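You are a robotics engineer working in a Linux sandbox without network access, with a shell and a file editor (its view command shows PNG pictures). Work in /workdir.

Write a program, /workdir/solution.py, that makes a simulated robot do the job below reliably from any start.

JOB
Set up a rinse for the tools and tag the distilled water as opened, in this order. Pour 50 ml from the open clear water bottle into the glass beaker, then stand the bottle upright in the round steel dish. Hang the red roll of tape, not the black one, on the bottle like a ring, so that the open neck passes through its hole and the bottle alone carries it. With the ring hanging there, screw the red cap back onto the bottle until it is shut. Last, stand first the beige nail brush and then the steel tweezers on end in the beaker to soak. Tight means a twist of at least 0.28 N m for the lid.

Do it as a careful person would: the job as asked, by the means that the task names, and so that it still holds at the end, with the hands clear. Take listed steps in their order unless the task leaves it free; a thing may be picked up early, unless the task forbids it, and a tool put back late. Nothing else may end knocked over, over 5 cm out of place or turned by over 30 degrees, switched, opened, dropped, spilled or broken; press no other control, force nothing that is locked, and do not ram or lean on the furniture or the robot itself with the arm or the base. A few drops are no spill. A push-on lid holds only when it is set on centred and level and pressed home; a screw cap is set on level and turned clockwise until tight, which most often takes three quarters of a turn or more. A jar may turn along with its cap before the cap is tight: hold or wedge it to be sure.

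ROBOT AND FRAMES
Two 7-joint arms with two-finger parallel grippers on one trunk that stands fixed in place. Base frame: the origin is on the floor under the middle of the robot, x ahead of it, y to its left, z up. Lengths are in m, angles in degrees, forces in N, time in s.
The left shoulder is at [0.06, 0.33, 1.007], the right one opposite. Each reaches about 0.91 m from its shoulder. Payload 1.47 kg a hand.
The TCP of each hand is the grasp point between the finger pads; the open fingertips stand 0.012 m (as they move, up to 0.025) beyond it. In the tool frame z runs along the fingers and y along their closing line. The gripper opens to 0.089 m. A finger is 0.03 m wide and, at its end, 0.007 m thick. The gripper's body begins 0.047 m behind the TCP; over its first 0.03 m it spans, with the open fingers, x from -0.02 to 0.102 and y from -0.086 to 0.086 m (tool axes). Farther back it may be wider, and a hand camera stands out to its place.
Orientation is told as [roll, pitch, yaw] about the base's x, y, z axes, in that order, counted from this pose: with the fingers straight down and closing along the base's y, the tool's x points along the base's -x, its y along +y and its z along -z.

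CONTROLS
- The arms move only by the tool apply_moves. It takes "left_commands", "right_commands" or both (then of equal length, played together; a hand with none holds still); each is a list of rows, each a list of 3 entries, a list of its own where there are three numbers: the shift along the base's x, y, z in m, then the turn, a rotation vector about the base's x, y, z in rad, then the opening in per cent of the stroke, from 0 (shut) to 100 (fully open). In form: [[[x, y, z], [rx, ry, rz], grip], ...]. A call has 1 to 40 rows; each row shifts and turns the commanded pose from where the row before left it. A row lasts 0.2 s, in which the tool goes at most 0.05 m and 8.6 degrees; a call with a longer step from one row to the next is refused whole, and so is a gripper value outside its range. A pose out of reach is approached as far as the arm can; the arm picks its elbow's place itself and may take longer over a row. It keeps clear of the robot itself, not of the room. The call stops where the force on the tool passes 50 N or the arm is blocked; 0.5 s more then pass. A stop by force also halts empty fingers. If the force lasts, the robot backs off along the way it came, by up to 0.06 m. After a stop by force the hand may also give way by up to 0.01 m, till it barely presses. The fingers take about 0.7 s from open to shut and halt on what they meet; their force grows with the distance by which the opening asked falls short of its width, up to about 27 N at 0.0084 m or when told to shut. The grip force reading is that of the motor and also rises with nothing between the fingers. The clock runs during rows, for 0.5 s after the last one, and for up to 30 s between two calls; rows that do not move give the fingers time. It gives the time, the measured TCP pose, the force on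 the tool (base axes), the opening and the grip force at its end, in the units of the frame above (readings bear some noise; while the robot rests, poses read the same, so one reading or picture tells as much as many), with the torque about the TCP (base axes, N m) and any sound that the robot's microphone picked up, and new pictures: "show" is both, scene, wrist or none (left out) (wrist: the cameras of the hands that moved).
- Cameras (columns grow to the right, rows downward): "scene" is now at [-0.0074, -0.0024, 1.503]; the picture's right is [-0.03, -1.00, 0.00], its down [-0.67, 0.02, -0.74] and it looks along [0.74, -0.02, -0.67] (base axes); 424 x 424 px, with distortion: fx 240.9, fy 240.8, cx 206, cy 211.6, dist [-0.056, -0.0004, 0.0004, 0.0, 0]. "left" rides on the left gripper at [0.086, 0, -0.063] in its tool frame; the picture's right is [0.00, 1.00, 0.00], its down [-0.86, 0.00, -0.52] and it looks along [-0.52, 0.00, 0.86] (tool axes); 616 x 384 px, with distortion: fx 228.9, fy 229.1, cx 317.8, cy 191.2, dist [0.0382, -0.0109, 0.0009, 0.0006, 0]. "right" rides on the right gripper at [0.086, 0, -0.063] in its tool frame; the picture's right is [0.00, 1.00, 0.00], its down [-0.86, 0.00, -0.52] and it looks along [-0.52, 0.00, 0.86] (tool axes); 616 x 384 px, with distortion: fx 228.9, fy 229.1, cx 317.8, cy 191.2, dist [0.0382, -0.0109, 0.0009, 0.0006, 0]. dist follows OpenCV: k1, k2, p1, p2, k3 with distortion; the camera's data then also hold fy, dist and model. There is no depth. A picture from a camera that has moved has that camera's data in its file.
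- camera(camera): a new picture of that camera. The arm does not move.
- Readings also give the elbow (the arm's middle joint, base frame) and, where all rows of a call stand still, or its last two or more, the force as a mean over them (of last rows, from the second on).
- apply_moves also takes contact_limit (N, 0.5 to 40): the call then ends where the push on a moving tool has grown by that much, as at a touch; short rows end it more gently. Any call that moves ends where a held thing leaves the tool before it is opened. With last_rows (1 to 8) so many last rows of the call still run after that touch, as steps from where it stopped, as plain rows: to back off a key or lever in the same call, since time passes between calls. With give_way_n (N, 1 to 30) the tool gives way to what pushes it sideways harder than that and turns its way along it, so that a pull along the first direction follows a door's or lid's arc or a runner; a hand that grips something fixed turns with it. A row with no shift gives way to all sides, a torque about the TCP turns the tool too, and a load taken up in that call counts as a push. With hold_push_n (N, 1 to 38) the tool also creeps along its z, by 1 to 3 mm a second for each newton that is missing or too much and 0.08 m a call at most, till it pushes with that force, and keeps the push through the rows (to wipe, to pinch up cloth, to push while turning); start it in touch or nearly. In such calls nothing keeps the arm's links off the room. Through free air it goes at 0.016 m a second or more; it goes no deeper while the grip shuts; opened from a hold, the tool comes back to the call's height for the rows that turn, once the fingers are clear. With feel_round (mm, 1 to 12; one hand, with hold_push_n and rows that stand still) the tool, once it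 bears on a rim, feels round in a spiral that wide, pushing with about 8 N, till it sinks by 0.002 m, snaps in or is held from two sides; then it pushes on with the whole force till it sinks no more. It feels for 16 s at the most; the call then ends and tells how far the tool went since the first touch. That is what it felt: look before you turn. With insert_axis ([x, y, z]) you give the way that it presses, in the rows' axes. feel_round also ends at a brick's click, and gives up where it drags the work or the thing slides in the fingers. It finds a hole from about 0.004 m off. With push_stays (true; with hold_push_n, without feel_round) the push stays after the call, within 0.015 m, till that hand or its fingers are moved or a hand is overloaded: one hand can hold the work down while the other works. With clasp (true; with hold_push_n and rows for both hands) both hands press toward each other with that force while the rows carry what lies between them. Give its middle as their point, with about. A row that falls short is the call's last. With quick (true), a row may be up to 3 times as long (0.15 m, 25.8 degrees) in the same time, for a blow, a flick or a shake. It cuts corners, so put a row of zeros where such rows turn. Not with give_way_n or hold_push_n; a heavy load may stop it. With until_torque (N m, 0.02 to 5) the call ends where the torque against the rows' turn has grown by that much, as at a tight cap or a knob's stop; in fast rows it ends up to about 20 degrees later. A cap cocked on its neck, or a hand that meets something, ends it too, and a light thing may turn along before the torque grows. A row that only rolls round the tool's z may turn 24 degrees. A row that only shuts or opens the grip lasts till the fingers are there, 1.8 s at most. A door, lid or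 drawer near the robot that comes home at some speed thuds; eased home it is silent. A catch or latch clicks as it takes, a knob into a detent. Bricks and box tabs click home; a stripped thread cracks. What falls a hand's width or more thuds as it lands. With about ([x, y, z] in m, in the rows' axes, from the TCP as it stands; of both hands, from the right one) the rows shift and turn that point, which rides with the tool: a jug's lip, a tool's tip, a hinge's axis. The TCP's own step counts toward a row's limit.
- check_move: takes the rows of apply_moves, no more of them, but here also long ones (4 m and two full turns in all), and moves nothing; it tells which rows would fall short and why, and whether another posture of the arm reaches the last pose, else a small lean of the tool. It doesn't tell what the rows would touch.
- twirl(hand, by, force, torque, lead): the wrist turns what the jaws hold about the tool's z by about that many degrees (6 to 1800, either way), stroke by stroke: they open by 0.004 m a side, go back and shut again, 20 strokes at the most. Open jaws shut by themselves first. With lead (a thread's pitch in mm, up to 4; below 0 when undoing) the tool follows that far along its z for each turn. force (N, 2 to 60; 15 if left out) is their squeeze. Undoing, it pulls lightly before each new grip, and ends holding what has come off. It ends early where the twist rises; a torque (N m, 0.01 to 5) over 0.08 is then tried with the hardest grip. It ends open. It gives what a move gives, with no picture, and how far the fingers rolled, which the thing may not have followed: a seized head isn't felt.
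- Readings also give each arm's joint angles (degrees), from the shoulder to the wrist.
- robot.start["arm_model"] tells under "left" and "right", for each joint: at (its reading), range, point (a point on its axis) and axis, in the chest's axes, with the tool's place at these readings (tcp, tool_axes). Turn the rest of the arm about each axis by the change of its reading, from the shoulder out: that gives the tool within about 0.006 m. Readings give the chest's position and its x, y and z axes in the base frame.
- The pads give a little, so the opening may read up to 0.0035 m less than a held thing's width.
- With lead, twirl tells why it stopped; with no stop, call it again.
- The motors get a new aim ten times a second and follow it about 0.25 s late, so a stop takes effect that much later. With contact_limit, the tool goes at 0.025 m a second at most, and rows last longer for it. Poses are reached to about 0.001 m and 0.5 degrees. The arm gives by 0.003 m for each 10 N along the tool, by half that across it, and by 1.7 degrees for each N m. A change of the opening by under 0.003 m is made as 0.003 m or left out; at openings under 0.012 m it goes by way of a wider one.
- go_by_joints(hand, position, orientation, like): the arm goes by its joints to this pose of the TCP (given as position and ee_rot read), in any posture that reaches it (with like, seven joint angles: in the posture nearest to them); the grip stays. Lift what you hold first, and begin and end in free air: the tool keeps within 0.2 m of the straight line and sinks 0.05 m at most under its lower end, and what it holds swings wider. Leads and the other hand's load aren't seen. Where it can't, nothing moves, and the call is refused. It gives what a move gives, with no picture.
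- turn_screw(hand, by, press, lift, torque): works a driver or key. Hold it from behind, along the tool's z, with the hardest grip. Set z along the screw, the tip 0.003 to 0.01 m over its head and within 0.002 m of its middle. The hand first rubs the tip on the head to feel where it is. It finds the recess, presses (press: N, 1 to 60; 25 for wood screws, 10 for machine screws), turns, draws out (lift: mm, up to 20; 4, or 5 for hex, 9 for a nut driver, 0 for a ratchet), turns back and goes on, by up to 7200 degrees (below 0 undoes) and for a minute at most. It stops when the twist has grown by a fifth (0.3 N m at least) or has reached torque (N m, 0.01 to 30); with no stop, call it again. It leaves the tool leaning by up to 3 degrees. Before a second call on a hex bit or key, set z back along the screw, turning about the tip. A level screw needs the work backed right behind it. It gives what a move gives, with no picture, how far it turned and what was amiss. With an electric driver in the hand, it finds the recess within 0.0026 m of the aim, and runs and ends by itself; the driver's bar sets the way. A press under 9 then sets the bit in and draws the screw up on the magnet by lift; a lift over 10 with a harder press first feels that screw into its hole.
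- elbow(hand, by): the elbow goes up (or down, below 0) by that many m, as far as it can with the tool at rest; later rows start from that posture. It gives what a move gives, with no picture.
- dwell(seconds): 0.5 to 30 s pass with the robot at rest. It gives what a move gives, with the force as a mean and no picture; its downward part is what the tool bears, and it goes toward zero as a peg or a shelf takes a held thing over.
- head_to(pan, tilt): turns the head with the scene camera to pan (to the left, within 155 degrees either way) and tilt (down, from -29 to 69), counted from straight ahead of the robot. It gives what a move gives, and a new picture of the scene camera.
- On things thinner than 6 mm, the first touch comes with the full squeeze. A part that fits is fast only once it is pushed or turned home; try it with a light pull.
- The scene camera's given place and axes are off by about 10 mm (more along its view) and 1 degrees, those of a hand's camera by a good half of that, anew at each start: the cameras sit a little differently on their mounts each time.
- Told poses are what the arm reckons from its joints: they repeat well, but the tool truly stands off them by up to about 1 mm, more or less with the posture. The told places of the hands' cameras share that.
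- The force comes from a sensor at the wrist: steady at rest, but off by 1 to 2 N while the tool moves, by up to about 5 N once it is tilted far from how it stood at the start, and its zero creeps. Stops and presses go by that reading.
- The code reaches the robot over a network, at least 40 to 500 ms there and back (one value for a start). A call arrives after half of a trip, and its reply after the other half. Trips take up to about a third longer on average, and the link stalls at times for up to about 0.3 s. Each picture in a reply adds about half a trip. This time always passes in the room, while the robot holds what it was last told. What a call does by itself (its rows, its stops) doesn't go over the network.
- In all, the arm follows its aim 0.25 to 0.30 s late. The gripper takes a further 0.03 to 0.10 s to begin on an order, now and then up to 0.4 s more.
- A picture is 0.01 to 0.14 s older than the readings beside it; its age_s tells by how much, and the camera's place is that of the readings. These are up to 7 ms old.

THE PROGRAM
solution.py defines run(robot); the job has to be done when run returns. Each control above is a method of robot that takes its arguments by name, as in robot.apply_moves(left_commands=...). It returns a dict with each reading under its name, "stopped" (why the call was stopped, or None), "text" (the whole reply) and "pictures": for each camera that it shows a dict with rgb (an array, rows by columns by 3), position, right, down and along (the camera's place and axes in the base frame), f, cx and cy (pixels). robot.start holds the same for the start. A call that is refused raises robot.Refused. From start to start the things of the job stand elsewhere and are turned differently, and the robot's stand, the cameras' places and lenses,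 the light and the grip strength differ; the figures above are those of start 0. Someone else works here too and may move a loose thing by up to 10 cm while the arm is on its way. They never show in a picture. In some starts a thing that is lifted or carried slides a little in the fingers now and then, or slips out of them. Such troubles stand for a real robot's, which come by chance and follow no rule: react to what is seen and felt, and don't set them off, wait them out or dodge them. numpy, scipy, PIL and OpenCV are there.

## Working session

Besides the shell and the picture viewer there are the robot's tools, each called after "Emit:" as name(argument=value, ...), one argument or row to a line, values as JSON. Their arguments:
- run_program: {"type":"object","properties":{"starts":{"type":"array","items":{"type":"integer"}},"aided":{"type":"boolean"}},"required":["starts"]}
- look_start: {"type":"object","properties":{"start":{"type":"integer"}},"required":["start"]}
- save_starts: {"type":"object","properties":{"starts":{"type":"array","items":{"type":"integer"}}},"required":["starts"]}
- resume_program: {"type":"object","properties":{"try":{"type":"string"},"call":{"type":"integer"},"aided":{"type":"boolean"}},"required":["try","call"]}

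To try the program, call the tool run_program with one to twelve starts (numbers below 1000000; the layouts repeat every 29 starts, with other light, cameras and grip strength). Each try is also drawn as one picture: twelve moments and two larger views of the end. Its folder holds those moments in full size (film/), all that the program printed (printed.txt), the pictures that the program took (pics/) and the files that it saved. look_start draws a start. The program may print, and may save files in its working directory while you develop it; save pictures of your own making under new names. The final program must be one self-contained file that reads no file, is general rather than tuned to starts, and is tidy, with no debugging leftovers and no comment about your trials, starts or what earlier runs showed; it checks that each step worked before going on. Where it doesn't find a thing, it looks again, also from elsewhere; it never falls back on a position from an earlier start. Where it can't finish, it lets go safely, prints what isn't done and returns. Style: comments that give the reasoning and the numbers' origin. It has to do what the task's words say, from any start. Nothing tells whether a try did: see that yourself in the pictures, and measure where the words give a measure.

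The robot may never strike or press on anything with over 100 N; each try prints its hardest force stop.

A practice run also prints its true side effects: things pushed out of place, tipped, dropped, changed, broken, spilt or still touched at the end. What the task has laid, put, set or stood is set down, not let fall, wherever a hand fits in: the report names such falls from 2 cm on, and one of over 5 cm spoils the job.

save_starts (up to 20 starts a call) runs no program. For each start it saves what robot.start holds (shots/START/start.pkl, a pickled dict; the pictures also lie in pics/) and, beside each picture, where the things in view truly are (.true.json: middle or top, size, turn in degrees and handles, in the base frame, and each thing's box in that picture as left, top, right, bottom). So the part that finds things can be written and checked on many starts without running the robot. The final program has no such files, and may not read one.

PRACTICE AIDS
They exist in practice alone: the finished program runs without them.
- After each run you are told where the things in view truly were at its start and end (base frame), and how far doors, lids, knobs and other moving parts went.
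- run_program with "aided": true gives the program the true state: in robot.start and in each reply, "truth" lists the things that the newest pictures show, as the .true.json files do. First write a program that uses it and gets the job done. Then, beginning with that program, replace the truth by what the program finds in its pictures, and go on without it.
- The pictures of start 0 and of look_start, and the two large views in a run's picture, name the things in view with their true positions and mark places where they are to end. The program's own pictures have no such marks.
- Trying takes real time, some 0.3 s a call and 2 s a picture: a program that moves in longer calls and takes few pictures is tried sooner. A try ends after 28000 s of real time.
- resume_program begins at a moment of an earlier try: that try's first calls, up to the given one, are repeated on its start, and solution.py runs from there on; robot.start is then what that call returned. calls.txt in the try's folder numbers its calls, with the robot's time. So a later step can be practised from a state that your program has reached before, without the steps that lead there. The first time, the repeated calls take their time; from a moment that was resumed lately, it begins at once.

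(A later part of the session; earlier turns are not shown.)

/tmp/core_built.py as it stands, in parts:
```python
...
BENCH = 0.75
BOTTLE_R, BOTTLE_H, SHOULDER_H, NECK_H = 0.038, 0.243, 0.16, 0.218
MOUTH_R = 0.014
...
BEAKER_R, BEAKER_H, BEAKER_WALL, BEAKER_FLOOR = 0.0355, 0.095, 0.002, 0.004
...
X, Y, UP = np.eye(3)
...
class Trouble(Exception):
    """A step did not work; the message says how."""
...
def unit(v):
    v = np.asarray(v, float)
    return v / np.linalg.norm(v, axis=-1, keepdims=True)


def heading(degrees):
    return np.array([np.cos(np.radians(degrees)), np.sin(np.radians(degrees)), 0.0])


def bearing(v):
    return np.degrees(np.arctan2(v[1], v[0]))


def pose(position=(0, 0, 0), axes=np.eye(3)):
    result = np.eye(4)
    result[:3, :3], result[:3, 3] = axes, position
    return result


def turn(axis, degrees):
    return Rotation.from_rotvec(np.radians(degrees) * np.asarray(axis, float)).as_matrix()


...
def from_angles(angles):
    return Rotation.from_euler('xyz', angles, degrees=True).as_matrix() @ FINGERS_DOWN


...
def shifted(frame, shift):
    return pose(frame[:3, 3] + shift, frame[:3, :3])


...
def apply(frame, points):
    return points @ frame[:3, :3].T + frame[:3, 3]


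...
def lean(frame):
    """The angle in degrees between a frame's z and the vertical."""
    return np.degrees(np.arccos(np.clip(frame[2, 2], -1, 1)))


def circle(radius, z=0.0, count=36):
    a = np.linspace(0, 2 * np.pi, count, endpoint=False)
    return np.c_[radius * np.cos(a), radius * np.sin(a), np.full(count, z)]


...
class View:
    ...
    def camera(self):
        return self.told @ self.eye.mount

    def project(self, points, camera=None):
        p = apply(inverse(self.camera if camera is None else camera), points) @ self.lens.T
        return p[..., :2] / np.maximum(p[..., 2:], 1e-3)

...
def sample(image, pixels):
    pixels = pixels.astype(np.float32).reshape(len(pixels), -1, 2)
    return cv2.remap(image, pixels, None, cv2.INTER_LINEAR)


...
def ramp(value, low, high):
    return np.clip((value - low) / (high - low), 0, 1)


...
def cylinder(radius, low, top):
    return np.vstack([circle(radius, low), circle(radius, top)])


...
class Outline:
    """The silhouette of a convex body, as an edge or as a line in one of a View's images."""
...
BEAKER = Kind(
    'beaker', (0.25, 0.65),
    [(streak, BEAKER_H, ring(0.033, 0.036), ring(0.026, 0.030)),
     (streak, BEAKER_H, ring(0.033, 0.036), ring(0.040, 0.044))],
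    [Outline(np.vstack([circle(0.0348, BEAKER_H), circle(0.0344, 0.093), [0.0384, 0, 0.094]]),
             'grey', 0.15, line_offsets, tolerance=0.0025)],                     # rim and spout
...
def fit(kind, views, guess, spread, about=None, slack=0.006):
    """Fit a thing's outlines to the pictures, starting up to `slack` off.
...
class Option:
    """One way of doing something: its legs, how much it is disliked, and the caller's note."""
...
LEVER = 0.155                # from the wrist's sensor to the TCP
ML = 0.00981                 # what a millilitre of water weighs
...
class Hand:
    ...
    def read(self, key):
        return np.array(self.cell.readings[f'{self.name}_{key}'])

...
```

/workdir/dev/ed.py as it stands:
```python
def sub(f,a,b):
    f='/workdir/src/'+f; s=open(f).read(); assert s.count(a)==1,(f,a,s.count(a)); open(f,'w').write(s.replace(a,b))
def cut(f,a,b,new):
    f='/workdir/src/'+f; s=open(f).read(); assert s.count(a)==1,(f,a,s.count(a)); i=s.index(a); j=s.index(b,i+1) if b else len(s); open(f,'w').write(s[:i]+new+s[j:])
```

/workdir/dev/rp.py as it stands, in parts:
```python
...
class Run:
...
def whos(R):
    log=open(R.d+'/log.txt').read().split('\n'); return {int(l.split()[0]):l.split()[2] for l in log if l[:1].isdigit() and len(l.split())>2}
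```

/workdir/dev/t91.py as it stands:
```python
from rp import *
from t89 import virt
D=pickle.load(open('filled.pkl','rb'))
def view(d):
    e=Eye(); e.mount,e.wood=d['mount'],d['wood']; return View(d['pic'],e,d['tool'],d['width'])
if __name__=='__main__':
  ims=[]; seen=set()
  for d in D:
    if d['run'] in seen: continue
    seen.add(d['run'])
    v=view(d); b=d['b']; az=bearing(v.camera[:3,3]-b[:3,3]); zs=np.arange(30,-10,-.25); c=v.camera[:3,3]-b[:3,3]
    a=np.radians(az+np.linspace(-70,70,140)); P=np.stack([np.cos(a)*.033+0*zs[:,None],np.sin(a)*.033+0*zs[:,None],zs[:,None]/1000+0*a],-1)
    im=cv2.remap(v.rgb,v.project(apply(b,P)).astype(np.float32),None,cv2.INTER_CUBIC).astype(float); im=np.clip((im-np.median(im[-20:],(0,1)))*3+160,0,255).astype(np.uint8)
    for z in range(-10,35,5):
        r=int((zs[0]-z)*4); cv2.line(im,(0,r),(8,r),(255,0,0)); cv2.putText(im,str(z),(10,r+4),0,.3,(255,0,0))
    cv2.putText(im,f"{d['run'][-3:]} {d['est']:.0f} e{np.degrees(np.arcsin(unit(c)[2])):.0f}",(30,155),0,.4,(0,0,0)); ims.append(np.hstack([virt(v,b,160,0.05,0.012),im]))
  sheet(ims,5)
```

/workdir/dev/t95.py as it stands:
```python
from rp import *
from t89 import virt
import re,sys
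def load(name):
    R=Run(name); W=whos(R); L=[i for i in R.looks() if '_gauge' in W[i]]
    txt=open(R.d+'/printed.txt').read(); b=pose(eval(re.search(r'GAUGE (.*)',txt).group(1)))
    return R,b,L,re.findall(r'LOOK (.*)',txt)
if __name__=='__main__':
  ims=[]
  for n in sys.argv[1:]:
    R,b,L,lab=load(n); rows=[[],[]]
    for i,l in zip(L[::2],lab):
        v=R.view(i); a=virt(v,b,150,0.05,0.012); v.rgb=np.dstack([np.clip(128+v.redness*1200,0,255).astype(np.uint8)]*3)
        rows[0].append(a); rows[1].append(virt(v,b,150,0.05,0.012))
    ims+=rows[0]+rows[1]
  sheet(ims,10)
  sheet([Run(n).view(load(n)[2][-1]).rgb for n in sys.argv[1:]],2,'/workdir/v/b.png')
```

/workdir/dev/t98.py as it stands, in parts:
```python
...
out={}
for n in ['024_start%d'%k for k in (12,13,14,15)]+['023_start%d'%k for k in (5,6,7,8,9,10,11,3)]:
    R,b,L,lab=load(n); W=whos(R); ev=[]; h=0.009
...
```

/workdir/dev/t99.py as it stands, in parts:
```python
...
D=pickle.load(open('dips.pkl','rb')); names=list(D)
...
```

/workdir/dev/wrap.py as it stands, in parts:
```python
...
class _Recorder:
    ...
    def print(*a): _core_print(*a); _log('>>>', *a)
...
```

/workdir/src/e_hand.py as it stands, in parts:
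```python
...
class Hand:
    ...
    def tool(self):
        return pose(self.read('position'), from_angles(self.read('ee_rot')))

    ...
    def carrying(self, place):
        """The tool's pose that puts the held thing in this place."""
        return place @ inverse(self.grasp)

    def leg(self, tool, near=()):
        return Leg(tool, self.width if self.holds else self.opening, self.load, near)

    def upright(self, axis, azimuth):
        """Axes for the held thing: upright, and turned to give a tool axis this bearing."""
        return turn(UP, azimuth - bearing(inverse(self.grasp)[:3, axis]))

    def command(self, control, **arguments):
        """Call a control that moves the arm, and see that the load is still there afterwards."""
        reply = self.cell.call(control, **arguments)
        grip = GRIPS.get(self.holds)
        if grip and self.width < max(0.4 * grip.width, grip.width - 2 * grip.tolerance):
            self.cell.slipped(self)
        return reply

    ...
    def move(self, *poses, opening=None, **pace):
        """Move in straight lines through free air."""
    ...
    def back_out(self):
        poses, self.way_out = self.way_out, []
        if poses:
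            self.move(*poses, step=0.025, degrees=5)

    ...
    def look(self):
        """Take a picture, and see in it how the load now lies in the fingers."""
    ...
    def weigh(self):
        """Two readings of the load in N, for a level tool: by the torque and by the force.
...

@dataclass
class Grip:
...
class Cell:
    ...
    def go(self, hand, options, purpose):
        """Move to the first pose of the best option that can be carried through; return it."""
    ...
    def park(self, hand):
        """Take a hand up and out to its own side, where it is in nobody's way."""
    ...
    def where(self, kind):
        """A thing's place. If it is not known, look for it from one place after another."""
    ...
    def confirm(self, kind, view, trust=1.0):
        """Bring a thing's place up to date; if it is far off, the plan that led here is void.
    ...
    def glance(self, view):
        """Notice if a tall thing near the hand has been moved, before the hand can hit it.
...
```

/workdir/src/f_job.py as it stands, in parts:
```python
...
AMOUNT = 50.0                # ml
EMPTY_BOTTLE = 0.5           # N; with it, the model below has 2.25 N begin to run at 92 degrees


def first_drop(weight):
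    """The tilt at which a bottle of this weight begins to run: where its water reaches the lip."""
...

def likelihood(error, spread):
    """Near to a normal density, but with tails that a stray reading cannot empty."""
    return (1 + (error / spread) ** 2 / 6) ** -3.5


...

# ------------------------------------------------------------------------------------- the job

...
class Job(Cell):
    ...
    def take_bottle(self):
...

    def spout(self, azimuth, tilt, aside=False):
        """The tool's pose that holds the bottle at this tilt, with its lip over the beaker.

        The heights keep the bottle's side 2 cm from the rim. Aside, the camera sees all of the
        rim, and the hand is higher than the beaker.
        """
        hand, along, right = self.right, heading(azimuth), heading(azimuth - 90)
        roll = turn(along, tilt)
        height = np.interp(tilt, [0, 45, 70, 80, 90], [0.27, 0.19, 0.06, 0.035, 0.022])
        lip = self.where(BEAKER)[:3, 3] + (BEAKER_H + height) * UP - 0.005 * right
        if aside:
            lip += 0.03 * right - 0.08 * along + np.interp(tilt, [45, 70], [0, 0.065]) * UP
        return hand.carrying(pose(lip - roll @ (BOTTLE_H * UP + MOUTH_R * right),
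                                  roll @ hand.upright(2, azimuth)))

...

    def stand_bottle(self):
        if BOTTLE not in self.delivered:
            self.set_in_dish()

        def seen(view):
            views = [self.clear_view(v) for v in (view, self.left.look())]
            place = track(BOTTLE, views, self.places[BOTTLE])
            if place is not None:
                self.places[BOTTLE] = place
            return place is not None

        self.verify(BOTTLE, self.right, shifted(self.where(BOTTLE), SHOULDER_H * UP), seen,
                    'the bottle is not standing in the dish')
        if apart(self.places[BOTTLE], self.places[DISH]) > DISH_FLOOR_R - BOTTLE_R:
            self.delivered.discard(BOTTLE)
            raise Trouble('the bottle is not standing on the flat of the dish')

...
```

```bash
cd /workdir/dev && export OMP_NUM_THREADS=1 OPENBLAS_NUM_THREADS=1 && cat > t100.py <<'E'
from rp import *
import re
exec(open('t99.py').read().split('for power in')[0])
x0=np.r_[27,4.5,0,1,np.tile([91.7,4],len(names))]; s=least_squares(resid,x0,loss='soft_l1',kwargs=dict(power=1)); g,fade=s.x[:2]
XX=[];YY=[];TT=[]
for k,n in enumerate(names):
    th0=s.x[4+2*k]; ev=[e for e in D[n] if e[0]=='t']; ts=np.arange(0,400,.05); V=np.zeros(len(ts))
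    for j in range(1,len(ts)):
        tl=[e[1] for e in ev if e[2]-.5<ts[j]]; tl=tl[-1] if tl else 0
        V[j]=V[j-1]+.05*max(g*(tl-th0)-V[j-1],0)/fade
    R=Run(n); W=whos(R); groups=[[]]
    for i in sorted(W):
        if 'let_run' not in W[i]: continue
        if R.calls[i][0]=='dwell':
            r=R.calls[i][2]; z=from_angles(r['right_ee_rot'])[:,2]
            groups[-1].append((np.interp(r['t']-.25,ts,V),-r['right_mean force'][2]/ML,(np.array(r['right_torque'])+np.cross(LEVER*z,r['right_ft_force']))@np.cross(UP,z)/LEVER/ML))
        elif R.calls[i][0]=='apply_moves' and groups[-1]: groups.append([])
    G=[np.array(q) for q in groups if q]; x=np.concatenate([q[:,0]-q[:,0].mean() for q in G]); y=np.concatenate([q[:,1]-q[:,1].mean() for q in G]); t=np.concatenate([q[:,2]-q[:,2].mean() for q in G])
    XX+=list(x);YY+=list(y);TT+=list(t)
    print(n,f'in-hold slope force {-x@y/(x@x):.2f} torque {-x@t/(x@x):.2f} | model/torque/force loss:',' '.join(f'{q[:,0].mean():.0f}/{G[0][:,2].mean()-q[:,2].mean():.0f}/{G[0][:,1].mean()-q[:,1].mean():.0f}' for q in G[1:]))
x,y,t=map(np.array,(XX,YY,TT)); print(-x@y/(x@x),-x@t/(x@x),np.std(y+x)/np.sqrt(x@x),np.std(t+x)/np.sqrt(x@x))
E
python3 t100.py
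```

```text
024_start12 in-hold slope force 1.24 torque 0.79 | model/torque/force loss: 0/6/15 0/5/20 0/5/11 2/9/13 8/14/25 10/12/27 30/34/30 38/40/68 39/47/82 43/49/85
024_start13 in-hold slope force 0.99 torque 1.18 | model/torque/force loss: 0/1/21 0/4/16 0/-1/-6 0/3/-8 1/7/26 3/0/17 9/7/29 32/34/42 43/45/38 47/49/60 51/57/76
024_start14 in-hold slope force 0.97 torque 1.46 | model/torque/force loss: 0/-1/-18 0/-3/-33 0/-0/15 0/-3/12 4/3/4 7/4/8 18/19/29 32/32/44 39/35/53 44/44/52 46/44/65 51/57/115 54/62/107
024_start15 in-hold slope force 1.15 torque -0.00 | model/torque/force loss: 0/5/-7 0/-0/-11 0/-2/-9 2/7/-2 2/4/4 6/9/-2 12/30/11 20/47/5 23/45/17 27/45/22 29/50/20
023_start5 in-hold slope force 1.41 torque 1.02 | model/torque/force loss: 5/5/4 27/30/28 38/45/51
023_start6 in-hold slope force 1.28 torque 1.50 | model/torque/force loss: 9/18/21 18/25/19 26/30/51 33/42/52 36/39/54
023_start7 in-hold slope force 1.47 torque 1.37 | model/torque/force loss: 9/15/17 22/26/40 32/38/58 35/47/81
023_start8 in-hold slope force 0.99 torque 1.25 | model/torque/force loss: 14/14/7 33/39/55 39/44/60
023_start9 in-hold slope force 1.34 torque 0.81 | model/torque/force loss: 8/14/-19 24/36/16 29/31/40 36/33/11 42/35/5 47/39/35 48/47/56
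023_start10 in-hold slope force 1.46 torque 0.85 | model/torque/force loss: 13/13/20 36/34/46 43/36/44
023_start11 in-hold slope force 1.09 torque 0.73 | model/torque/force loss: 17/28/20 29/36/25 36/39/43
023_start3 in-hold slope force 1.34 torque 1.51 | model/torque/force loss: 7/6/10 28/32/44 37/38/60
1.2631913764757043 1.0498384079479073 0.04996064603358698 0.07529362998861172
```

```bash
cd /workdir/dev && export OMP_NUM_THREADS=1 OPENBLAS_NUM_THREADS=1 && for d in ../runs/01[89]_* ../runs/02*; do awk -v d=${d##*start} '/take_bottle\/weight/{a+=$4;af+=$5;n++} /pour\/weight/{b+=$4;bf+=$5;m++} END{if(n&&m) printf "%s:%.2f/%.2f ", d, b/m-a/n, bf/m-af/n}' $d/log.txt; done; echo; cat > t101.py <<'E'
from t91 import *
import t95
WATER=replace(BEAKER,outlines=[Outline(circle(0.0327,0,60),'redness',-0.008)])
FAR=replace(BEAKER,outlines=[Outline(circle(0.0327,0,60),'redness',-0.008,hidden_by=cylinder(0.036,-0.05,-0.012))])
def level(v,b,kind=WATER):
    facing=pose(b[:3,3],turn(UP,bearing(b[:3,3]-v.camera[:3,3])))
    w,s=max((fit(kind,[v],shifted(facing,h*UP),np.array([0,.004,.01,0,0,0]),slack=.006) for h in (.006,.013,.02)),key=lambda f:f[1])
    i,o=(np.median(sample(v.redness,v.project(apply(w,circle(r,0,60))))) for r in (.026,.042))
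    return 1000*(w[2,3]-BENCH),s,1000*(o-i),1000*i
if __name__=='__main__':
  print(' '.join('%.2f/%.0f/%.0f'%level(view(d),d['b'])[1:] for d in D if unit(d['pic']['position']-d['b'][:3,3])[2]<.78))
  for n in ['024_start%d'%k for k in (12,13,14,15)]+['023_start%d'%k for k in (5,6,7,8,9,10,11,3)]:
    R,b,L,lab=t95.load(n); V=[R.view(i) for i in (L[::2] if n>'024' else L[:3])]
    print(n,' '.join('%.1f/%.2f/%.0f/%.0f'%level(v,b) for v in V))
    if n>'024': print('      far only',' '.join('%.1f/%.2f'%level(v,b,FAR)[:2] for v in V[5:]))
E
python3 t101.py; sed -n '/def confirm/,/def verify/p' ../src/e_hand.py
```

```text
1:2.27/2.25 2:2.25/2.29 3:2.24/2.14 4:2.33/2.54 10:2.15/2.11 11:2.23/2.29 3:2.27/2.25 5:2.38/2.61 6:2.21/2.28 7:2.23/2.34 8:2.25/2.19 9:2.17/2.35 12:2.25/2.40 13:2.31/2.47 14:2.23/2.36 15:2.31/2.45 
0.93/35/-40 0.86/35/-35 0.63/33/-35 0.84/36/-38 0.80/28/-31 0.94/31/-33 0.91/31/-33 0.98/30/-32 0.96/37/-39 0.94/27/-28 0.80/36/-36 1.00/33/-34 0.77/33/-39 0.88/30/-34 1.00/30/-32 0.98/32/-36 0.91/32/-34 0.95/35/-34 0.85/37/-40 0.97/32/-39 0.91/33/-31 0.90/33/-35 0.84/33/-37 0.95/35/-34 0.90/39/-35 0.80/34/-38 0.95/31/-39 0.93/34/-40 0.87/34/-38
024_start12 3.2/0.52/10/-14 4.2/0.45/11/-15 3.5/0.55/11/-16 3.7/0.60/17/-21 2.6/0.69/18/-22 6.2/0.95/35/-39 6.9/0.93/36/-41 14.9/0.95/33/-39 15.8/1.00/32/-39 16.7/0.98/32/-39
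      far only 6.3/1.00 6.9/1.00 15.0/0.95 15.7/1.00 16.7/1.00
024_start13 4.6/0.28/8/-9 4.3/0.33/7/-9 3.7/0.42/8/-9 4.1/0.37/8/-9 4.2/0.49/9/-10 4.0/0.58/16/-17 5.7/0.98/39/-42 17.4/0.91/35/-40 19.0/0.91/35/-40 20.0/0.93/34/-41
      far only 3.2/0.57 5.8/1.00 17.1/1.00 18.9/0.95 19.9/1.00
024_start14 6.0/0.12/-1/-4 6.8/0.21/-1/-5 5.5/0.21/-0/-5 12.3/0.16/1/-6 6.2/0.19/6/-11 6.4/0.93/30/-35 6.9/0.95/31/-37 18.9/0.95/29/-36 20.5/1.00/30/-37 21.2/0.98/31/-38
      far only 6.7/0.95 7.0/1.00 19.2/1.00 20.6/1.00 21.4/1.00
024_start15 4.0/0.21/-1/-5 10.9/0.14/1/-6 3.7/0.27/-1/-5 12.5/0.19/2/-6 5.1/0.26/-0/-5 12.8/0.33/3/-8 4.5/0.98/29/-36 10.5/0.90/32/-37 10.9/0.98/32/-37 12.2/1.00/31/-36
      far only 2.7/0.30 4.9/0.95 10.7/0.90 11.2/0.95 12.6/1.00
023_start5 15.9/0.15/0/0 14.1/0.96/14/-14 15.0/1.00/26/-26
023_start6 4.7/0.25/0/0 14.3/0.75/0/0 15.4/0.75/0/0
023_start7 19.8/0.20/0/0 14.4/1.00/0/0 15.7/1.00/0/0
023_start8 3.0/0.31/0/0 16.3/0.97/34/-34 16.8/0.94/35/-35
023_start9 8.7/0.25/0/0 18.0/0.96/0/0 19.8/1.00/0/0
023_start10 5.3/0.17/0/0 16.3/0.97/27/-27 17.4/0.90/25/-25
023_start11 20.7/0.33/0/0 14.5/0.88/32/-32 15.2/0.96/29/-29
023_start3 2.6/0.21/-1/1 15.3/0.87/7/-7 16.3/0.87/14/-14
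    def confirm(self, kind, view, trust=1.0):
        """Bring a thing's place up to date; if it is far off, the plan that led here is void.

        `trust` is the view's share in the new place. A slanting view may be 5 mm off, and a glimpse
        of a short piece of the outline can tell only that the thing is still there.
        """
        before, guise = self.places[kind], self.guise(kind)
        place = track(guise, [self.clear_view(view, kind)], before)
        if place is None:
            self.lose(kind, before)
            raise Trouble(f'lost sight of the {kind.name}')
        if kind is NAIL_BRUSH and not guise.lopsided and place[:3, 0] @ before[:3, 0] < 0:
            place = place @ pose(axes=turn(UP, 180))                       # its ends look alike
        if apart(place, before) > MOVED or (kind.long and place[:3, 0] @ before[:3, 0] < 0.98):
            self.places[kind] = place
            raise Trouble(f'the {kind.name} had been moved')
        self.places[kind] = shifted(place, (1 - trust) * difference(place, before)[0])
        return self.places[kind]

    def glance(self, view):
        """Notice if a tall thing near the hand has been moved, before the hand can hit it.

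        The view was not chosen to show it, so only a clear sighting counts.
        """
        for kind in (BOTTLE, BEAKER, DISH):
            if kind in self.places and apart(self.places[kind], view.tool) < 0.35:
                before = self.places[kind]
                place = track(kind, [self.clear_view(view, kind)], before, doubt=2)
                if place is not None and apart(place, before) > MOVED:
                    self.places[kind] = place
                    raise Trouble(f'the {kind.name} had been moved')

    def verify(self, kind, hand, place, seen, failure, from_here=True):
```

```bash
cd /workdir/dev && export OMP_NUM_THREADS=1 OPENBLAS_NUM_THREADS=1 && cp -r ../src /tmp/src_024 && cat ed.py && grep -n "weigh\|\.poured\|mean force\|dwell" ../src/*.py fake.py | grep -v "weights\|weight =\|weight \*" 
```

```text
def sub(f,a,b):
    f='/workdir/src/'+f; s=open(f).read(); assert s.count(a)==1,(f,a,s.count(a)); open(f,'w').write(s.replace(a,b))
def cut(f,a,b,new):
    f='/workdir/src/'+f; s=open(f).read(); assert s.count(a)==1,(f,a,s.count(a)); i=s.index(a); j=s.index(b,i+1) if b else len(s); open(f,'w').write(s[:i]+new+s[j:])
../src/b_camera.py:223:    def misses(x, weight):
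../src/b_camera.py:229:        across = (np.eye(3) - d[:, :, None] * d[:, None]) * weight[:, None, None]
../src/b_camera.py:256:        miss, depth = misses(x, weight)
../src/b_camera.py:261:            [(misses(x, weight)[0] * np.sqrt(trust)[:, None]).ravel()] + [f(x) for f in fingers]) / 0.3,
../src/b_camera.py:265:    return int((np.linalg.norm(misses(x, weight)[0], axis=1) < 0.5).sum())
../src/c_find.py:198:        total += value * weight
../src/e_hand.py:5:ML = 0.00981                 # what a millilitre of water weighs
../src/e_hand.py:151:    def weigh(self):
../src/e_hand.py:154:        The torque about the wrist's sensor scatters by 0.04 N, but keeps its zero. The mean force
../src/e_hand.py:157:        self.command('dwell', seconds=0.5)
../src/e_hand.py:160:        return np.array([torque @ np.cross(UP, along) / LEVER, -self.read('mean force')[2]])
../src/e_hand.py:162:    def weight(self, readings):
../src/e_hand.py:163:        return np.mean([self.weigh()[0] for _ in range(readings)])
../src/f_job.py:8:def first_drop(weight):
../src/f_job.py:9:    """The tilt at which a bottle of this weight begins to run: where its water reaches the lip."""
../src/f_job.py:16:    return np.interp((weight - EMPTY_BOTTLE) / ML, kept, tilts)
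../src/f_job.py:25:    """How much has run out: many guesses at how the bottle runs, weighed against the scale.
../src/f_job.py:27:    As weighed on this bottle, each degree beyond the first drop lets out 27 ml in the end, and
../src/f_job.py:36:        self.zero = 1.2 * c      # ml; the error in the weight of the full bottle
../src/f_job.py:57:    def weighed(self, by_torque, by_force, time):
../src/f_job.py:79:        self.poured = 0.0
../src/f_job.py:80:        self.tare = 0.0          # what the right hand weighs when it is empty
../src/f_job.py:141:        self.tare = hand.weight(4)
../src/f_job.py:161:        if self.poured >= AMOUNT - 3:
../src/f_job.py:164:        onset = first_drop(hand.weight(4) - self.tare)
../src/f_job.py:186:        print(f'poured {self.poured:.0f} ml')
../src/f_job.py:190:        """Tilt on in small steps, and back to `rest` as the amount is reached; then weigh again."""
../src/f_job.py:191:        hand, before = self.right, self.poured
../src/f_job.py:192:        full = hand.weight(12)
../src/f_job.py:200:        def weigh():
../src/f_job.py:201:            stream.weighed(*(full - hand.weigh()) / ML, self.readings['t'])
../src/f_job.py:202:            self.poured = before + stream.amount()
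../src/f_job.py:205:        while self.poured < AMOUNT - 3:
../src/f_job.py:216:                    weigh()
../src/f_job.py:219:                weigh()
fake.py:24:        s.t=0; s.poured=0; pre=s.rng.choice(7,int(os.environ.get('R',0)),replace=False) if 'R' in os.environ else []
fake.py:31:            T=s.tool(h); W=(2.25-s.poured*ML)*(s.held[h] is not None and s.held[h][0] is BOTTLE)
fake.py:32:            r.update({h+'_position':T[:3,3],h+'_ee_rot':to_angles(T[:3,:3]),h+'_gripper_width':s.w[h],h+'_joint angles':np.degrees(s.q[h]),h+'_ft_force':np.array([0,0,-W+s.rng.normal()*.04]),h+'_torque':np.zeros(3),h+'_mean force':np.array([0,0,-W+s.rng.normal()*.012])})
fake.py:50:        s.poured+=max((lean(s.P[BOTTLE])-91.9)*27-s.poured,0)*(1-np.exp(-dt/3.6))
fake.py:91:    def dwell(s,seconds): s.tick(seconds+.3); return s.reply()
fake.py:123:    print(i,f'cpu {time.time()-t0:.0f} t {F.t:.0f} calls {F.ncalls} swings {F.swings} ml {F.poured:.0f}',*[] if os.environ.get('P') or os.environ.get('D') or os.environ.get('R') else [f'{k}: t{c[:,0].sum():.0f} risk {(c[:,0]*ramp(1.5*c[:,1]-.05-c[:,2],0,.2)).sum():.1f}' for k,c in F.carry.items() for c in [np.array(c)]],F.notes,[o for o in out if not o.startswith('poured') and not o.endswith(': x')],flush=True)
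```

```bash
cd /workdir && sed -n 215,420p src/e_hand.py
```

```text
    for frame, tilt, camera, clearance in product(frames, range(50, 131, 20), (1, -1), clearances):
        tool = frame @ end_grasp(kind, 0, 1, tilt, camera, 0.012, 0)
        tips = placed(tool, finger_spheres(GRIPS[kind].opening))
        grasps.append((lean(frame) / 20 + abs(tilt - 90) / 100 + 30 * clearance,
                       shifted(tool, max(clearance - 0.002 - (tips[:, 2] - tips[:, 3]).min(), clearance) * UP)))
    return grasps


# ------------------------------------------------------------------- the robot at its workbench

# Four views for each hand (TCP; roll, pitch, yaw). They overlap, and they differ in all three
# angles, which the calibration needs; the fingertips stay 6 cm over the bottle.
SURVEY = {'left': [([0.54, 0.42, 1.07], [0, 0, 50]), ([0.56, 0.34, 1.10], [-18, 25, 30]),
                   ([0.58, 0.20, 1.08], [22, 0, 15]), ([0.52, 0.14, 1.10], [0, 0, 0])],
          'right': [([0.52, -0.08, 1.10], [0, 0, 5]), ([0.58, -0.16, 1.08], [-22, 0, -10]),
                    ([0.55, -0.34, 1.07], [0, 0, -45]), ([0.56, -0.30, 1.10], [18, 25, -25])]}


class Cell:
    """Both hands, and where the things were last seen."""

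    def __init__(self, robot):
        self.robot, self.readings = robot, dict(robot.start)
        self.hands = self.left, self.right = [Hand(self, name) for name in HANDS]
        self.places = {}         # of the things that stand on their own
        self.lost = {}           # where a missing thing was last
        self.guises = {}         # how those look that were found again
        self.delivered = set()   # the things that have been let go of where they belong
        self.area, self.overview = REACH, []

    def call(self, control, **arguments):
        try:
            reply = getattr(self.robot, control)(**arguments)
        except self.robot.Refused as refusal:
            raise Refusal(f'{control} was refused: {refusal}') from refusal
        self.readings.update(reply)
        return reply

    def other(self, hand):
        return self.right if hand is self.left else self.left

    def guise(self, kind):
        return self.guises.get(kind, kind)

    def lose(self, kind, place):
        self.places.pop(kind, None)
        self.lost[kind] = place[:3, 3]

    def slipped(self, hand):
        """Note where a hand's load has gone, and end the step."""
        kind, place, hand.holds = hand.holds, hand.thing, None
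        if kind is BOTTLE and lean(place) < 15:
            # It has slid straight down. Fingers that have caught its neck lower it to the bench.
            self.places[kind] = pose([*place[:2, 3], BENCH])
            if hand.width > MOUTH_R:
                hand.touch(at_height(hand.tool, BENCH + SHOULDER_H), step=0.004)
            hand.way_out = [backed(hand.tool, 0.1, 0.03)]
        else:
            self.lose(kind, place)
        raise Trouble(f'the {kind.name} slipped out of the fingers')

    # Moving

    def planner(self, hand):
        columns = {kind: np.array([[*apply(place, x * X)[:2], radius, place[2, 3] + height]
                                   for x, radius, height in kind.columns])
                   for kind, place in self.places.items()}
        other = self.other(hand)
        return Planner(hand.arm, np.vstack([other.spheres, placed(other.tool, other.load)]),
                       columns, self.area[0], NO_SPHERES if hand.holds is BOTTLE else hand.load)

    def go(self, hand, options, purpose):
        """Move to the first pose of the best option that can be carried through; return it."""
        hand.back_out()
        planner = self.planner(hand)
        rated = planner.shortlist(options)
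        for swings in range(1 if hand.holds is BOTTLE else 5):
            ways = sorted(planner.by_rows(hand.tool, hand.posture, rated), key=lambda way: way.cost)
            way = next((way for way in ways[:12]
                        if hand.can_reach(way.via + [leg.tool for leg in way.option.legs])), None)
            # An open bottle is never swung, and nothing else is while the rows do well enough.
            if hand.holds is not BOTTLE and (not way or way.cost > rated[0][0] + 1.3 + 2 * swings):
                better = sorted((other for other in planner.by_joints(hand.tool, hand.posture, rated)
                                 if not way or other.cost < way.cost), key=lambda way: way.cost)
                if any(self.swing(hand, planner, other.posture) for other in better[:12]):
                    continue
            if way:
                entry, pace = way.option.legs[0], dict(step=0.03, degrees=6) if hand.holds else {}
                hand.move(*way.via, entry.tool, opening=0 if hand.holds else entry.width, **pace)
                return way.option
        raise NoWay(f'the {hand.name} hand has no free way {purpose}')

    def swing(self, hand, planner, posture):
        """Change the arm's posture, up in free air. Returns whether there was a route to try."""
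        leg = hand.leg(planner.gate(hand.tool))
        poses, gap = planner.path(hand.tool, [leg])
        (cost,), (start,) = planner.follow([poses], hand.posture[None], planner.link_gap(hand.posture))
        rises = np.isfinite(cost + tightness(gap, planner.hand_gap(poses[:1], leg)[0]))
        route = planner.joint_route(start if rises else hand.posture, posture, leg)
        if route is None:
            return False
        if rises and len(poses) > 2:
            hand.move(leg.tool)
        for q in route:
            tool = hand.arm.forward(q[None])[0][0]
            try:
                reply = hand.command('go_by_joints', hand=hand.name, position=tool[:3, 3].tolist(),
                                     orientation=to_angles(tool[:3, :3]).tolist(),
                                     like=np.degrees(q).tolist())
            except Refusal:
                break
            if reply['stopped']:
                raise Trouble(f'the {hand.name} arm was stopped: {reply["stopped"]}')
        return True

    def park(self, hand):
        """Take a hand up and out to its own side, where it is in nobody's way."""
        side = 1 if hand is self.left else -1
        if hand.tool[1, 3] * side > 0.4 and hand.tool[2, 3] > 1.05 and not hand.way_out:
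            return
        options = [Option([hand.leg(pose([x, side * y, z], axes))])
                   for x, y, z in ((0.46, 0.48, 1.12), (0.56, 0.44, 1.1))
                   for axes in [turn(UP, side * a) @ hand.tool[:3, :3] for a in (-30, 0, 30, 60)]
                   + [from_angles([0, 0, side * a]) for a in (0, 50) if hand.holds is not BOTTLE]]
        self.go(hand, options, 'to its side')

    # Seeing

    def survey(self):
        """Look the bench over, calibrate the cameras on it, and find what can be found."""
        views = [hand.view(self.readings) for hand in self.hands]
        for stop in range(4):
            rows = [rows_through([hand.tool, pose(position, from_angles(angles))], STROKE)
                    for hand in self.hands for position, angles in [SURVEY[hand.name][stop]]]
            length = max(map(len, rows)) + 2                   # two still rows, for sharp pictures
            left, right = (r + [[[0, 0, 0], [0, 0, 0], 100]] * (length - len(r)) for r in rows)
            reply = self.call('apply_moves', left_commands=left, right_commands=right, show='wrist')
            views += [hand.view(reply) for hand in self.hands]
        if calibrate(views) < 200:
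            raise Trouble('the pictures share too few points to calibrate the cameras')
        learn_wood(views)
        self.overview = views[2:]
        self.area = bench_area(self.overview)
        for kind in KINDS:
            place = find(kind, [self.clear_view(view, kind) for view in self.overview], self.area)
            if place is not None:
                self.places[kind] = place

    def clear_view(self, view, kind=None):
        """The view without the loads, the other arm and, if another kind is sought, the bottle.

        Its red collar could pass for the cap, and its water's edge for the beaker's rim.
        """
        bodies = [placed(hand.tool, hand.load) for hand in self.hands if hand.holds]
        if view not in self.overview:
            bodies += [sphere[None] for hand in self.hands if hand.eye is not view.eye
                       for sphere in hand.spheres]
        if kind not in (None, BOTTLE) and BOTTLE in self.places:
            bodies.append(placed(self.places[BOTTLE], np.array([[0, 0, 0.04, BOTTLE_R], [0, 0, 0.215, 0.036]])))
        return view.without(bodies)

    def watch(self, hand, point, distances=(0.28, 0.36, 0.45, 0.55), steep=1.0):
        """Bring a hand's camera to face a point, and look. `steep` favours views from above."""
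        planner, options = self.planner(hand), []
        for yaw, pitch, distance in product(range(0, 360, 30), (-14, 5, 25), distances):
            axes = from_angles([0, pitch, yaw])          # the camera then looks 45 to 84 degrees down
            along = axes @ [-0.52, 0, 0.86]
            eye = point - distance * along
            options.append(Option([Leg(pose(eye - axes @ [0.086, 0, -0.063], axes), STROKE)],
                                  4 * distance + steep * (1 + along[2]) + planner.blindness(eye, point)))
        self.go(hand, options, 'to look')
        return hand.look()

    def where(self, kind):
        """A thing's place. If it is not known, look for it from one place after another."""
        if kind in self.places:
            return self.places[kind]
        (front, right), (_, left) = self.area
        spots = [np.array([front + 0.15, y, BENCH]) for y in np.linspace(right + 0.12, left - 0.12, 6)]
        if kind in self.lost:
            last = np.r_[self.lost[kind][:2], BENCH]
            spots = [last] + sorted(spots, key=lambda spot: np.linalg.norm(spot - last))
        views, found = [], []
        for spot in spots:
            free = [hand for hand in self.hands if not hand.holds]
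            hand = min(free, key=lambda hand: np.linalg.norm(hand.arm.points[0] - spot))
            try:
                self.park(self.other(hand))
                # Until the bottle is found, the hand has to stay above wherever it may be.
                high = BOTTLE not in self.places and self.right.holds is not BOTTLE
                view = self.watch(hand, spot, (0.5, 0.6) if high else (0.34, 0.42, 0.5, 0.6),
                                  4 * kind.steep)
            except Trouble:
                continue
            views.append(self.clear_view(view, kind))
            floor = BENCH + DISH_FLOOR * (kind is BOTTLE and kind in self.delivered)
            found += [(merit / np.prod(guise.least), place, guise) for guise in GUISES.get(kind, [kind])
                      for merit, place in finds(guise, views[-2:], self.area, floor)]
            if any(clearness > 1.7 for clearness, _, _ in found):      # a doubtful one may be bettered
                break
        if not found:
            raise Trouble(f'found no {kind.name} anywhere')
        _, self.places[kind], self.guises[kind] = max(found, key=lambda f: f[0])
        return self.places[kind]

    def confirm(self, kind, view, trust=1.0):
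```

```bash
cd /workdir/dev && export OMP_NUM_THREADS=1 OPENBLAS_NUM_THREADS=1 && cat > /tmp/e1.py <<'E'
from ed import *
cut('e_hand.py','    def weigh(self):','@dataclass','''    def weight(self):
        """The load of a level tool in N, good to some 0.05 N.

        It is taken from the torque about the wrist's sensor, as the force's zero jumps three times
        as much whenever the arm moves.
        """
        weights = []
        for _ in range(4):
            self.command('dwell', seconds=0.5)
            along = self.tool[:3, 2]
            torque = self.read('torque') + np.cross(LEVER * along, self.read('ft_force'))
            weights.append(torque @ np.cross(UP, along) / LEVER)
        return np.mean(weights)


''')
sub('e_hand.py','ML = 0.00981                 # what a millilitre of water weighs\n','')
sub('f_job.py','''EMPTY_BOTTLE = 0.5           # N; with it, the model below has 2.25 N begin to run at 92 degrees
''','''ML = 0.00981                 # what a millilitre of water weighs
EMPTY_BOTTLE = 0.5           # N; with it, the model below has 2.25 N begin to run at 92 degrees
RISE = 0.000298              # of the water for each ml: the beaker's 25 ml marks are 7.45 mm apart
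FIRST_SEEN = 3.0             # ml; a thinner film shows only as a few glints
WATER = replace(BEAKER, outlines=[Outline(circle(0.0327, 0, 60), 'redness', -0.008)])
''')
cut('f_job.py','def likelihood(','# ------------------------------------------------------------------------------------- the job','''def gauge(view, beaker):
    """The ml in the beaker, read from the height of the water's greenish surface; or None.

    The error in the beaker's place shifts all readings from one viewpoint alike, by some 3 ml.
    The surface has a redness 0.03 to 0.04 below that of its surroundings, the dry floor 0.018 at most.
    """
    facing = pose(beaker[:3, 3], turn(UP, bearing(beaker[:3, 3] - view.camera[:3, 3])))
    surface, support = max((fit(WATER, [view], shifted(facing, height * UP), np.array([0, 0.004, 0.01, 0, 0, 0]))
                            for height in (0.006, 0.013, 0.02)), key=lambda fitted: fitted[1])
    inside, outside = (np.median(sample(view.redness, view.project(apply(surface, circle(radius)))))
                       for radius in (0.026, 0.042))
    if support < 0.65 or outside - inside < 0.023:
        return None
    return (surface[2, 3] - beaker[2, 3] - BEAKER_FLOOR) / RISE


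def likelihood(error, spread):
    """Near to a normal density, but with tails that a stray reading cannot empty."""
    return (1 + (error / spread) ** 2 / 6) ** -3.5


class Stream:
    """How much has run out: many guesses at how the bottle runs, weighed against what is measured.

    As gauged on this bottle, each degree beyond the first drop lets out 30 ml in the end, and
    what is still to come falls off with a time constant of 5.6 s.
    """
    PER_DEGREE, FADE = 30, 5.6

    def __init__(self, onset):
        self.chance = np.random.default_rng(0)
        off, (a, b) = self.chance.uniform(-3, 3, 40000), self.chance.normal(size=(2, 40000))
        self.onset, self.weights = onset + off, likelihood(off, 0.35)
        self.per_degree, self.fade = self.PER_DEGREE * np.exp(0.1 * a), self.FADE * np.exp(0.15 * b)
        self.out = np.zeros(len(off))
        self.gauge_error = None  # of the readings from the present viewpoint

    def mean(self, values):
        return np.average(values, weights=self.weights)

    @property
    def amount(self):
        return self.mean(self.out)

    def to_come(self, tilt):
        return np.maximum(self.per_degree * (tilt - self.onset) - self.out, 0)

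    def tilt_for(self, more):
        """The tilt that would let out so much more in the end."""
        return self.mean(self.onset + (self.out + more) / self.per_degree)

    def seconds_for(self, more, tilt):
        return -self.FADE * np.log(1 - more / max(self.mean(self.to_come(tilt)), 1.2 * more))

    def ran(self, tilt, seconds):
        self.out += self.to_come(tilt) * (1 - np.exp(-seconds / self.fade))
        self.onset += self.chance.normal(0, 0.07, len(self.onset))       # the bottle shifts in the pads

    def weighed(self, loss):
        self.weights *= likelihood(loss - self.out, 6)

    def gauged(self, reading):
        """The first reading comes soon after the last dry one, which brackets the gauge's error."""
        too_little = 1 - ramp(self.out, FIRST_SEEN - 2, FIRST_SEEN + 2)
        if reading is None:
            self.weights *= too_little + 0.1                             # or the picture was poor
            return
        if self.gauge_error is None:
            self.weights *= (1.01 - too_little) * likelihood(reading - self.out, 3.5)
            self.gauge_error = np.clip(reading - self.amount, -10, 10)
        else:
            self.weights *= likelihood(reading - self.gauge_error - self.out, 1.5)
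        self.out[:] = reading - self.gauge_error


''')
sub('f_job.py','        self.poured = 0.0\n','        self.stream = None       # what is known of the water that has run out\n')
sub('f_job.py','self.tare = hand.weight(4)','self.tare = hand.weight()')
cut('f_job.py','    def spout(self','    def stand_bottle','''    def spout(self, azimuth, tilt, back=0.0):
        """The tool's pose that holds the bottle at this tilt, with its lip over the beaker.

        The heights keep the bottle's side 2 cm from the rim. Drawn back, the hand is higher than the
        beaker; the camera sees all of the rim from 8 cm back, and the water too from 16 cm.
        """
        hand, along, right = self.right, heading(azimuth), heading(azimuth - 90)
        roll = turn(along, tilt)
        height = np.interp(tilt, [0, 45, 70, 80, 90], [0.27, 0.19, 0.06, 0.035, 0.022])
        lip = self.where(BEAKER)[:3, 3] + (BEAKER_H + height) * UP - 0.005 * right
        if back:
            lip += 0.03 * right - back * along + np.interp(tilt, [45, 70], [0, 0.065]) * UP
        return hand.carrying(pose(lip - roll @ (BOTTLE_H * UP + MOUTH_R * right),
                                  roll @ hand.upright(2, azimuth)))

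    def pour(self):
        hand = self.right
        self.take_bottle()
        onset = first_drop(hand.weight() - self.tare)
        self.stream = self.stream or Stream(onset)
        self.where(BEAKER)
        self.park(self.left)
        rest = onset - 3 - 0.15 * abs(onset - 92)       # the model is surest near 92 degrees
        steep = min(70, rest - 10)

        def lead_in(azimuth):
            return [self.spout(azimuth, tilt, 0.08) for tilt in (0, steep * 0.65, steep)]

        options = [Option([hand.leg(tool) for tool in lead_in(azimuth) + [self.spout(azimuth, steep, 0.16)]]
                          + [hand.leg(self.spout(azimuth, tilt), (BEAKER,)) for tilt in (steep, onset + 6)],
                          abs(azimuth - 15) / 100, azimuth) for azimuth in range(-30, 81, 10)]
        azimuth = self.go(hand, options, 'to the beaker').note
        hand.way_out = lead_in(azimuth)[::-1]
        hand.move(*lead_in(azimuth)[1:], step=0.03, degrees=6)
        self.confirm(BEAKER, hand.look(), trust=0.4)
        self.fill(azimuth, (steep, (steep + rest) / 2, rest))
        print(f'poured {self.stream.amount:.0f} ml')
        hand.back_out()

    def fill(self, azimuth, tilts):
        """Let out a little at a time, and draw back in between to see how high the water stands."""
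        hand, stream, way_out = self.right, self.stream, self.right.way_out
        beaker, viewpoint = self.places[BEAKER], self.spout(azimuth, tilts[0], 0.16)
        stream.gauge_error, full = None, None
        for _ in range(15):
            hand.move(viewpoint, step=0.025)
            hand.way_out = way_out
            view = hand.look()
            self.glance(view)
            stream.gauged(gauge(view, beaker))
            if stream.amount > AMOUNT - 1.5:
                return
            hand.way_out = [self.spout(azimuth, tilts[0])] + way_out
            hand.move(*(self.spout(azimuth, tilt) for tilt in tilts), step=0.02, degrees=3)
            weight = hand.weight()
            full = full or weight + stream.amount * ML
            stream.weighed((full - weight) / ML)
            self.confirm(BEAKER, hand.look(), trust=0)
            hand.move(self.spout(azimuth, tilts[-1]))
            # Small steps until the water shows; then most of what is missing, as a long run may
            # give a tenth more than it should.
            missing = AMOUNT - stream.amount
            more = 4 if stream.gauge_error is None and stream.amount < 10 else max(0.85 * missing, min(missing, 8))
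            if missing > 1.5:
                self.let_run(azimuth, tilts[-1], more)
            hand.move(*(self.spout(azimuth, tilt) for tilt in tilts[-2::-1]), step=0.02, degrees=4)
        raise Trouble('no more water comes out of the bottle')

    def let_run(self, azimuth, rest, more):
        """Tilt as if for 10 ml more than is wanted, and back to `rest` in time.

        The wrist misses a tilt by up to 0.3 degrees, so the time follows from the tilt as it reads.
        Going back at once leaves the water 1.3 s, and each row that stands still 0.2 s more.
        """
        hand, stream = self.right, self.stream
        hand.move(self.spout(azimuth, stream.tilt_for(more + 10)), degrees=3)
        tilt, began = lean(hand.thing), self.readings['t']
        still = max(round((stream.seconds_for(more, tilt) - 1.3) / 0.2), 0)
        hand.move(*[hand.tool] * still, self.spout(azimuth, rest), degrees=3)
        stream.ran(tilt, self.readings['t'] - began)

''')
E
PYTHONPATH=. python3 /tmp/e1.py && cat > t102.py <<'E'
# Monte Carlo of the gauged pour
from core import *
def trial(seed,blind=0.02,onset_sd=.25,law=None):
    r=np.random.default_rng(seed); th0=92+r.normal()*onset_sd; g=30*np.exp(.07*r.normal()); p=law or r.choice([1,.5]); fade=(5.66 if p==1 else 4.3)*np.exp(.08*r.normal())
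    V=0; s=Stream(92); vs=r.uniform(2,4.5); bias=r.normal()*2.7+.5; isblind=r.random()<blind; net=r.uniform(1.2,1.55); z=r.normal()*3; full=None; n=0; gain=1+.015*r.normal()
    for _ in range(15):
        s.gauged(None if V<vs or isblind or r.random()<.02 else V*gain+bias+r.normal()*.6)
        if s.amount>AMOUNT-1.5: break
        z+=r.normal()*1.5+(r.random()<.02)*r.normal()*15; loss=V+z+r.normal()*3; full=loss-s.amount if full is None else full; s.weighed(loss-full)
        missing=AMOUNT-s.amount; more=4 if s.gauge_error is None and s.amount<10 else max(.85*missing,min(missing,8))
        if missing>1.5:
            tilt=s.tilt_for(more+10)+r.normal()*.18; told=round(tilt+r.normal()*.03,1); still=max(round((s.seconds_for(more,told)-1.3)/.2),0); T=net+.2*still+.7*(still>37)+r.normal()*.07; th0+=r.normal()*.05
            for _ in range(int(T*20)): V+=.05*15*(max(g*(tilt-th0)-V,0)/15)**p/fade
            s.ran(told,T); n+=1
    return V,n,s.amount
if __name__=='__main__':
  for kw in (dict(blind=0),dict(blind=0,onset_sd=.8),dict(blind=1)):
    a=np.array([trial(k,**kw) for k in range(500)]); e=a[:,0]-50
    print(kw,f'mean {e.mean():.2f} sd {e.std():.2f} >3 {(abs(e)>3).mean():.3f} >5 {(abs(e)>5).mean():.3f} >10 {(abs(e)>10).mean():.3f} runs {a[:,1].mean():.1f} max {a[:,1].max()} est {a[:,2].mean():.1f}')
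E
python3 t102.py
```

```text
{'blind': 0} mean 0.32 sd 2.38 >3 0.194 >5 0.040 >10 0.002 runs 3.6 max 7.0 est 50.7
{'blind': 0, 'onset_sd': 0.8} mean 1.42 sd 3.84 >3 0.360 >5 0.138 >10 0.032 runs 4.0 max 10.0 est 51.3
{'blind': 1} mean 3.67 sd 6.64 >3 0.668 >5 0.466 >10 0.172 runs 5.0 max 9.0 est 51.6
```

```bash
cd /workdir/dev && export OMP_NUM_THREADS=1 OPENBLAS_NUM_THREADS=1 && cat > t103.py <<'E'
from core import *
class S(Stream):
    def __init__(s,onset,N=6000):
        s.chance = np.random.default_rng(0)
        off, (a, b) = s.chance.uniform(-3, 3, N), s.chance.normal(size=(2, N))
        s.onset, s.weights = onset + off, likelihood(off, 0.35)
        s.per_degree, s.fade = s.PER_DEGREE * np.exp(0.1 * a), s.FADE * np.exp(0.15 * b)
        s.out = np.zeros(len(off)); s.gauge_error = None
def trial(seed,blind=0,onset_sd=.25,law=None,first=4,fh=10,extra=10,share=.85,fine=8,stop=1.5,miss=.01,until=10,low=0,frac=1,cls=S):
    r=np.random.default_rng(seed); th0=92+r.normal()*onset_sd; g=30*np.exp(.07*r.normal()); p=law or r.choice([1,.5]); fade=(5.66 if p==1 else 4.3)*np.exp(.08*r.normal())
    V=0; s=cls(92); vs=r.uniform(2,4.5); bias=r.normal()*2.7+.5; isblind=r.random()<blind; net=r.uniform(1.2,1.55); z=r.normal()*3; full=None; n=0; gain=1+.015*r.normal()
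    for _ in range(15):
        s.gauged(None if V<vs or isblind or r.random()<miss else V*gain+bias+r.normal()*.6)
        if s.amount>AMOUNT-stop: break
        z+=r.normal()*1.5+(r.random()<.02)*r.normal()*15; loss=V+z+r.normal()*3; full=loss-s.amount if full is None else full; s.weighed(loss-full)
        missing=AMOUNT-s.amount; early=s.gauge_error is None and s.amount<until; more=first if early else max(share*missing,min(missing*frac,fine))
        if missing>stop:
            tilt=s.tilt_for(more+(fh if early else extra))+r.normal()*.18-low*(n==0); told=round(tilt+r.normal()*.03,1); still=max(round((s.seconds_for(more,told)-1.3)/.2),0)*(not(early and first==0)); T=net+.2*still+.7*(still>37)+r.normal()*.07; th0+=r.normal()*.05
            for _ in range(int(T*20)): V+=.05*15*(max(g*(tilt-th0)-V,0)/15)**p/fade
            s.ran(told,T); n+=1
    return V,n,s.amount
def show(**kw):
    a=np.array([trial(k,**kw) for k in range(700)]); e=a[:,0]-50
    print(kw,f'mean {e.mean():.2f} sd {e.std():.2f} >3 {(abs(e)>3).mean():.3f} >5 {(abs(e)>5).mean():.3f} >10 {(abs(e)>10).mean():.3f} runs {a[:,1].mean():.1f} max {a[:,1].max()} est {a[:,2].mean():.1f} {a[:,2].std():.1f} err {(a[:,0]-a[:,2]).mean():.1f} {(a[:,0]-a[:,2]).std():.1f}',flush=True)
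if __name__=='__main__':
  show(); show(law=1); show(law=.5); show(share=.78); show(share=.78,frac=.85); show(share=.78,frac=.85,extra=6)
  for fh in (6,10,14): show(share=.78,frac=.85,extra=6,first=0,fh=fh)
  show(share=.78,frac=.85,extra=6,first=0,fh=10,onset_sd=.8)
E
python3 t103.py
```

```text
{} mean 0.25 sd 2.23 >3 0.176 >5 0.029 >10 0.000 runs 3.6 max 7.0 est 50.6 1.4 err -0.4 1.8
{'law': 1} mean -0.31 sd 2.17 >3 0.166 >5 0.019 >10 0.000 runs 3.8 max 7.0 est 50.3 1.2 err -0.6 1.9
{'law': 0.5} mean 0.80 sd 2.48 >3 0.216 >5 0.059 >10 0.003 runs 3.5 max 6.0 est 51.0 1.8 err -0.2 1.8
{'share': 0.78} mean 0.08 sd 2.19 >3 0.167 >5 0.033 >10 0.000 runs 3.9 max 7.0 est 50.5 1.3 err -0.4 1.8
{'share': 0.78, 'frac': 0.85} mean -0.12 sd 2.16 >3 0.166 >5 0.021 >10 0.000 runs 4.0 max 7.0 est 50.3 1.3 err -0.4 1.7
{'share': 0.78, 'frac': 0.85, 'extra': 6} mean -0.19 sd 2.11 >3 0.153 >5 0.014 >10 0.000 runs 4.3 max 8.0 est 50.2 1.2 err -0.4 1.7
{'share': 0.78, 'frac': 0.85, 'extra': 6, 'first': 0, 'fh': 6} mean -0.02 sd 1.98 >3 0.114 >5 0.017 >10 0.000 runs 5.4 max 11.0 est 50.2 1.2 err -0.2 1.6
{'share': 0.78, 'frac': 0.85, 'extra': 6, 'first': 0, 'fh': 10} mean -0.07 sd 1.92 >3 0.119 >5 0.010 >10 0.000 runs 4.9 max 10.0 est 50.2 1.2 err -0.3 1.6
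{'share': 0.78, 'frac': 0.85, 'extra': 6, 'first': 0, 'fh': 14} mean -0.12 sd 1.93 >3 0.116 >5 0.010 >10 0.000 runs 4.5 max 9.0 est 50.3 1.2 err -0.4 1.6
{'share': 0.78, 'frac': 0.85, 'extra': 6, 'first': 0, 'fh': 10, 'onset_sd': 0.8} mean 0.81 sd 3.47 >3 0.233 >5 0.089 >10 0.029 runs 5.3 max 15.0 est 50.7 2.1 err 0.1 2.2
```

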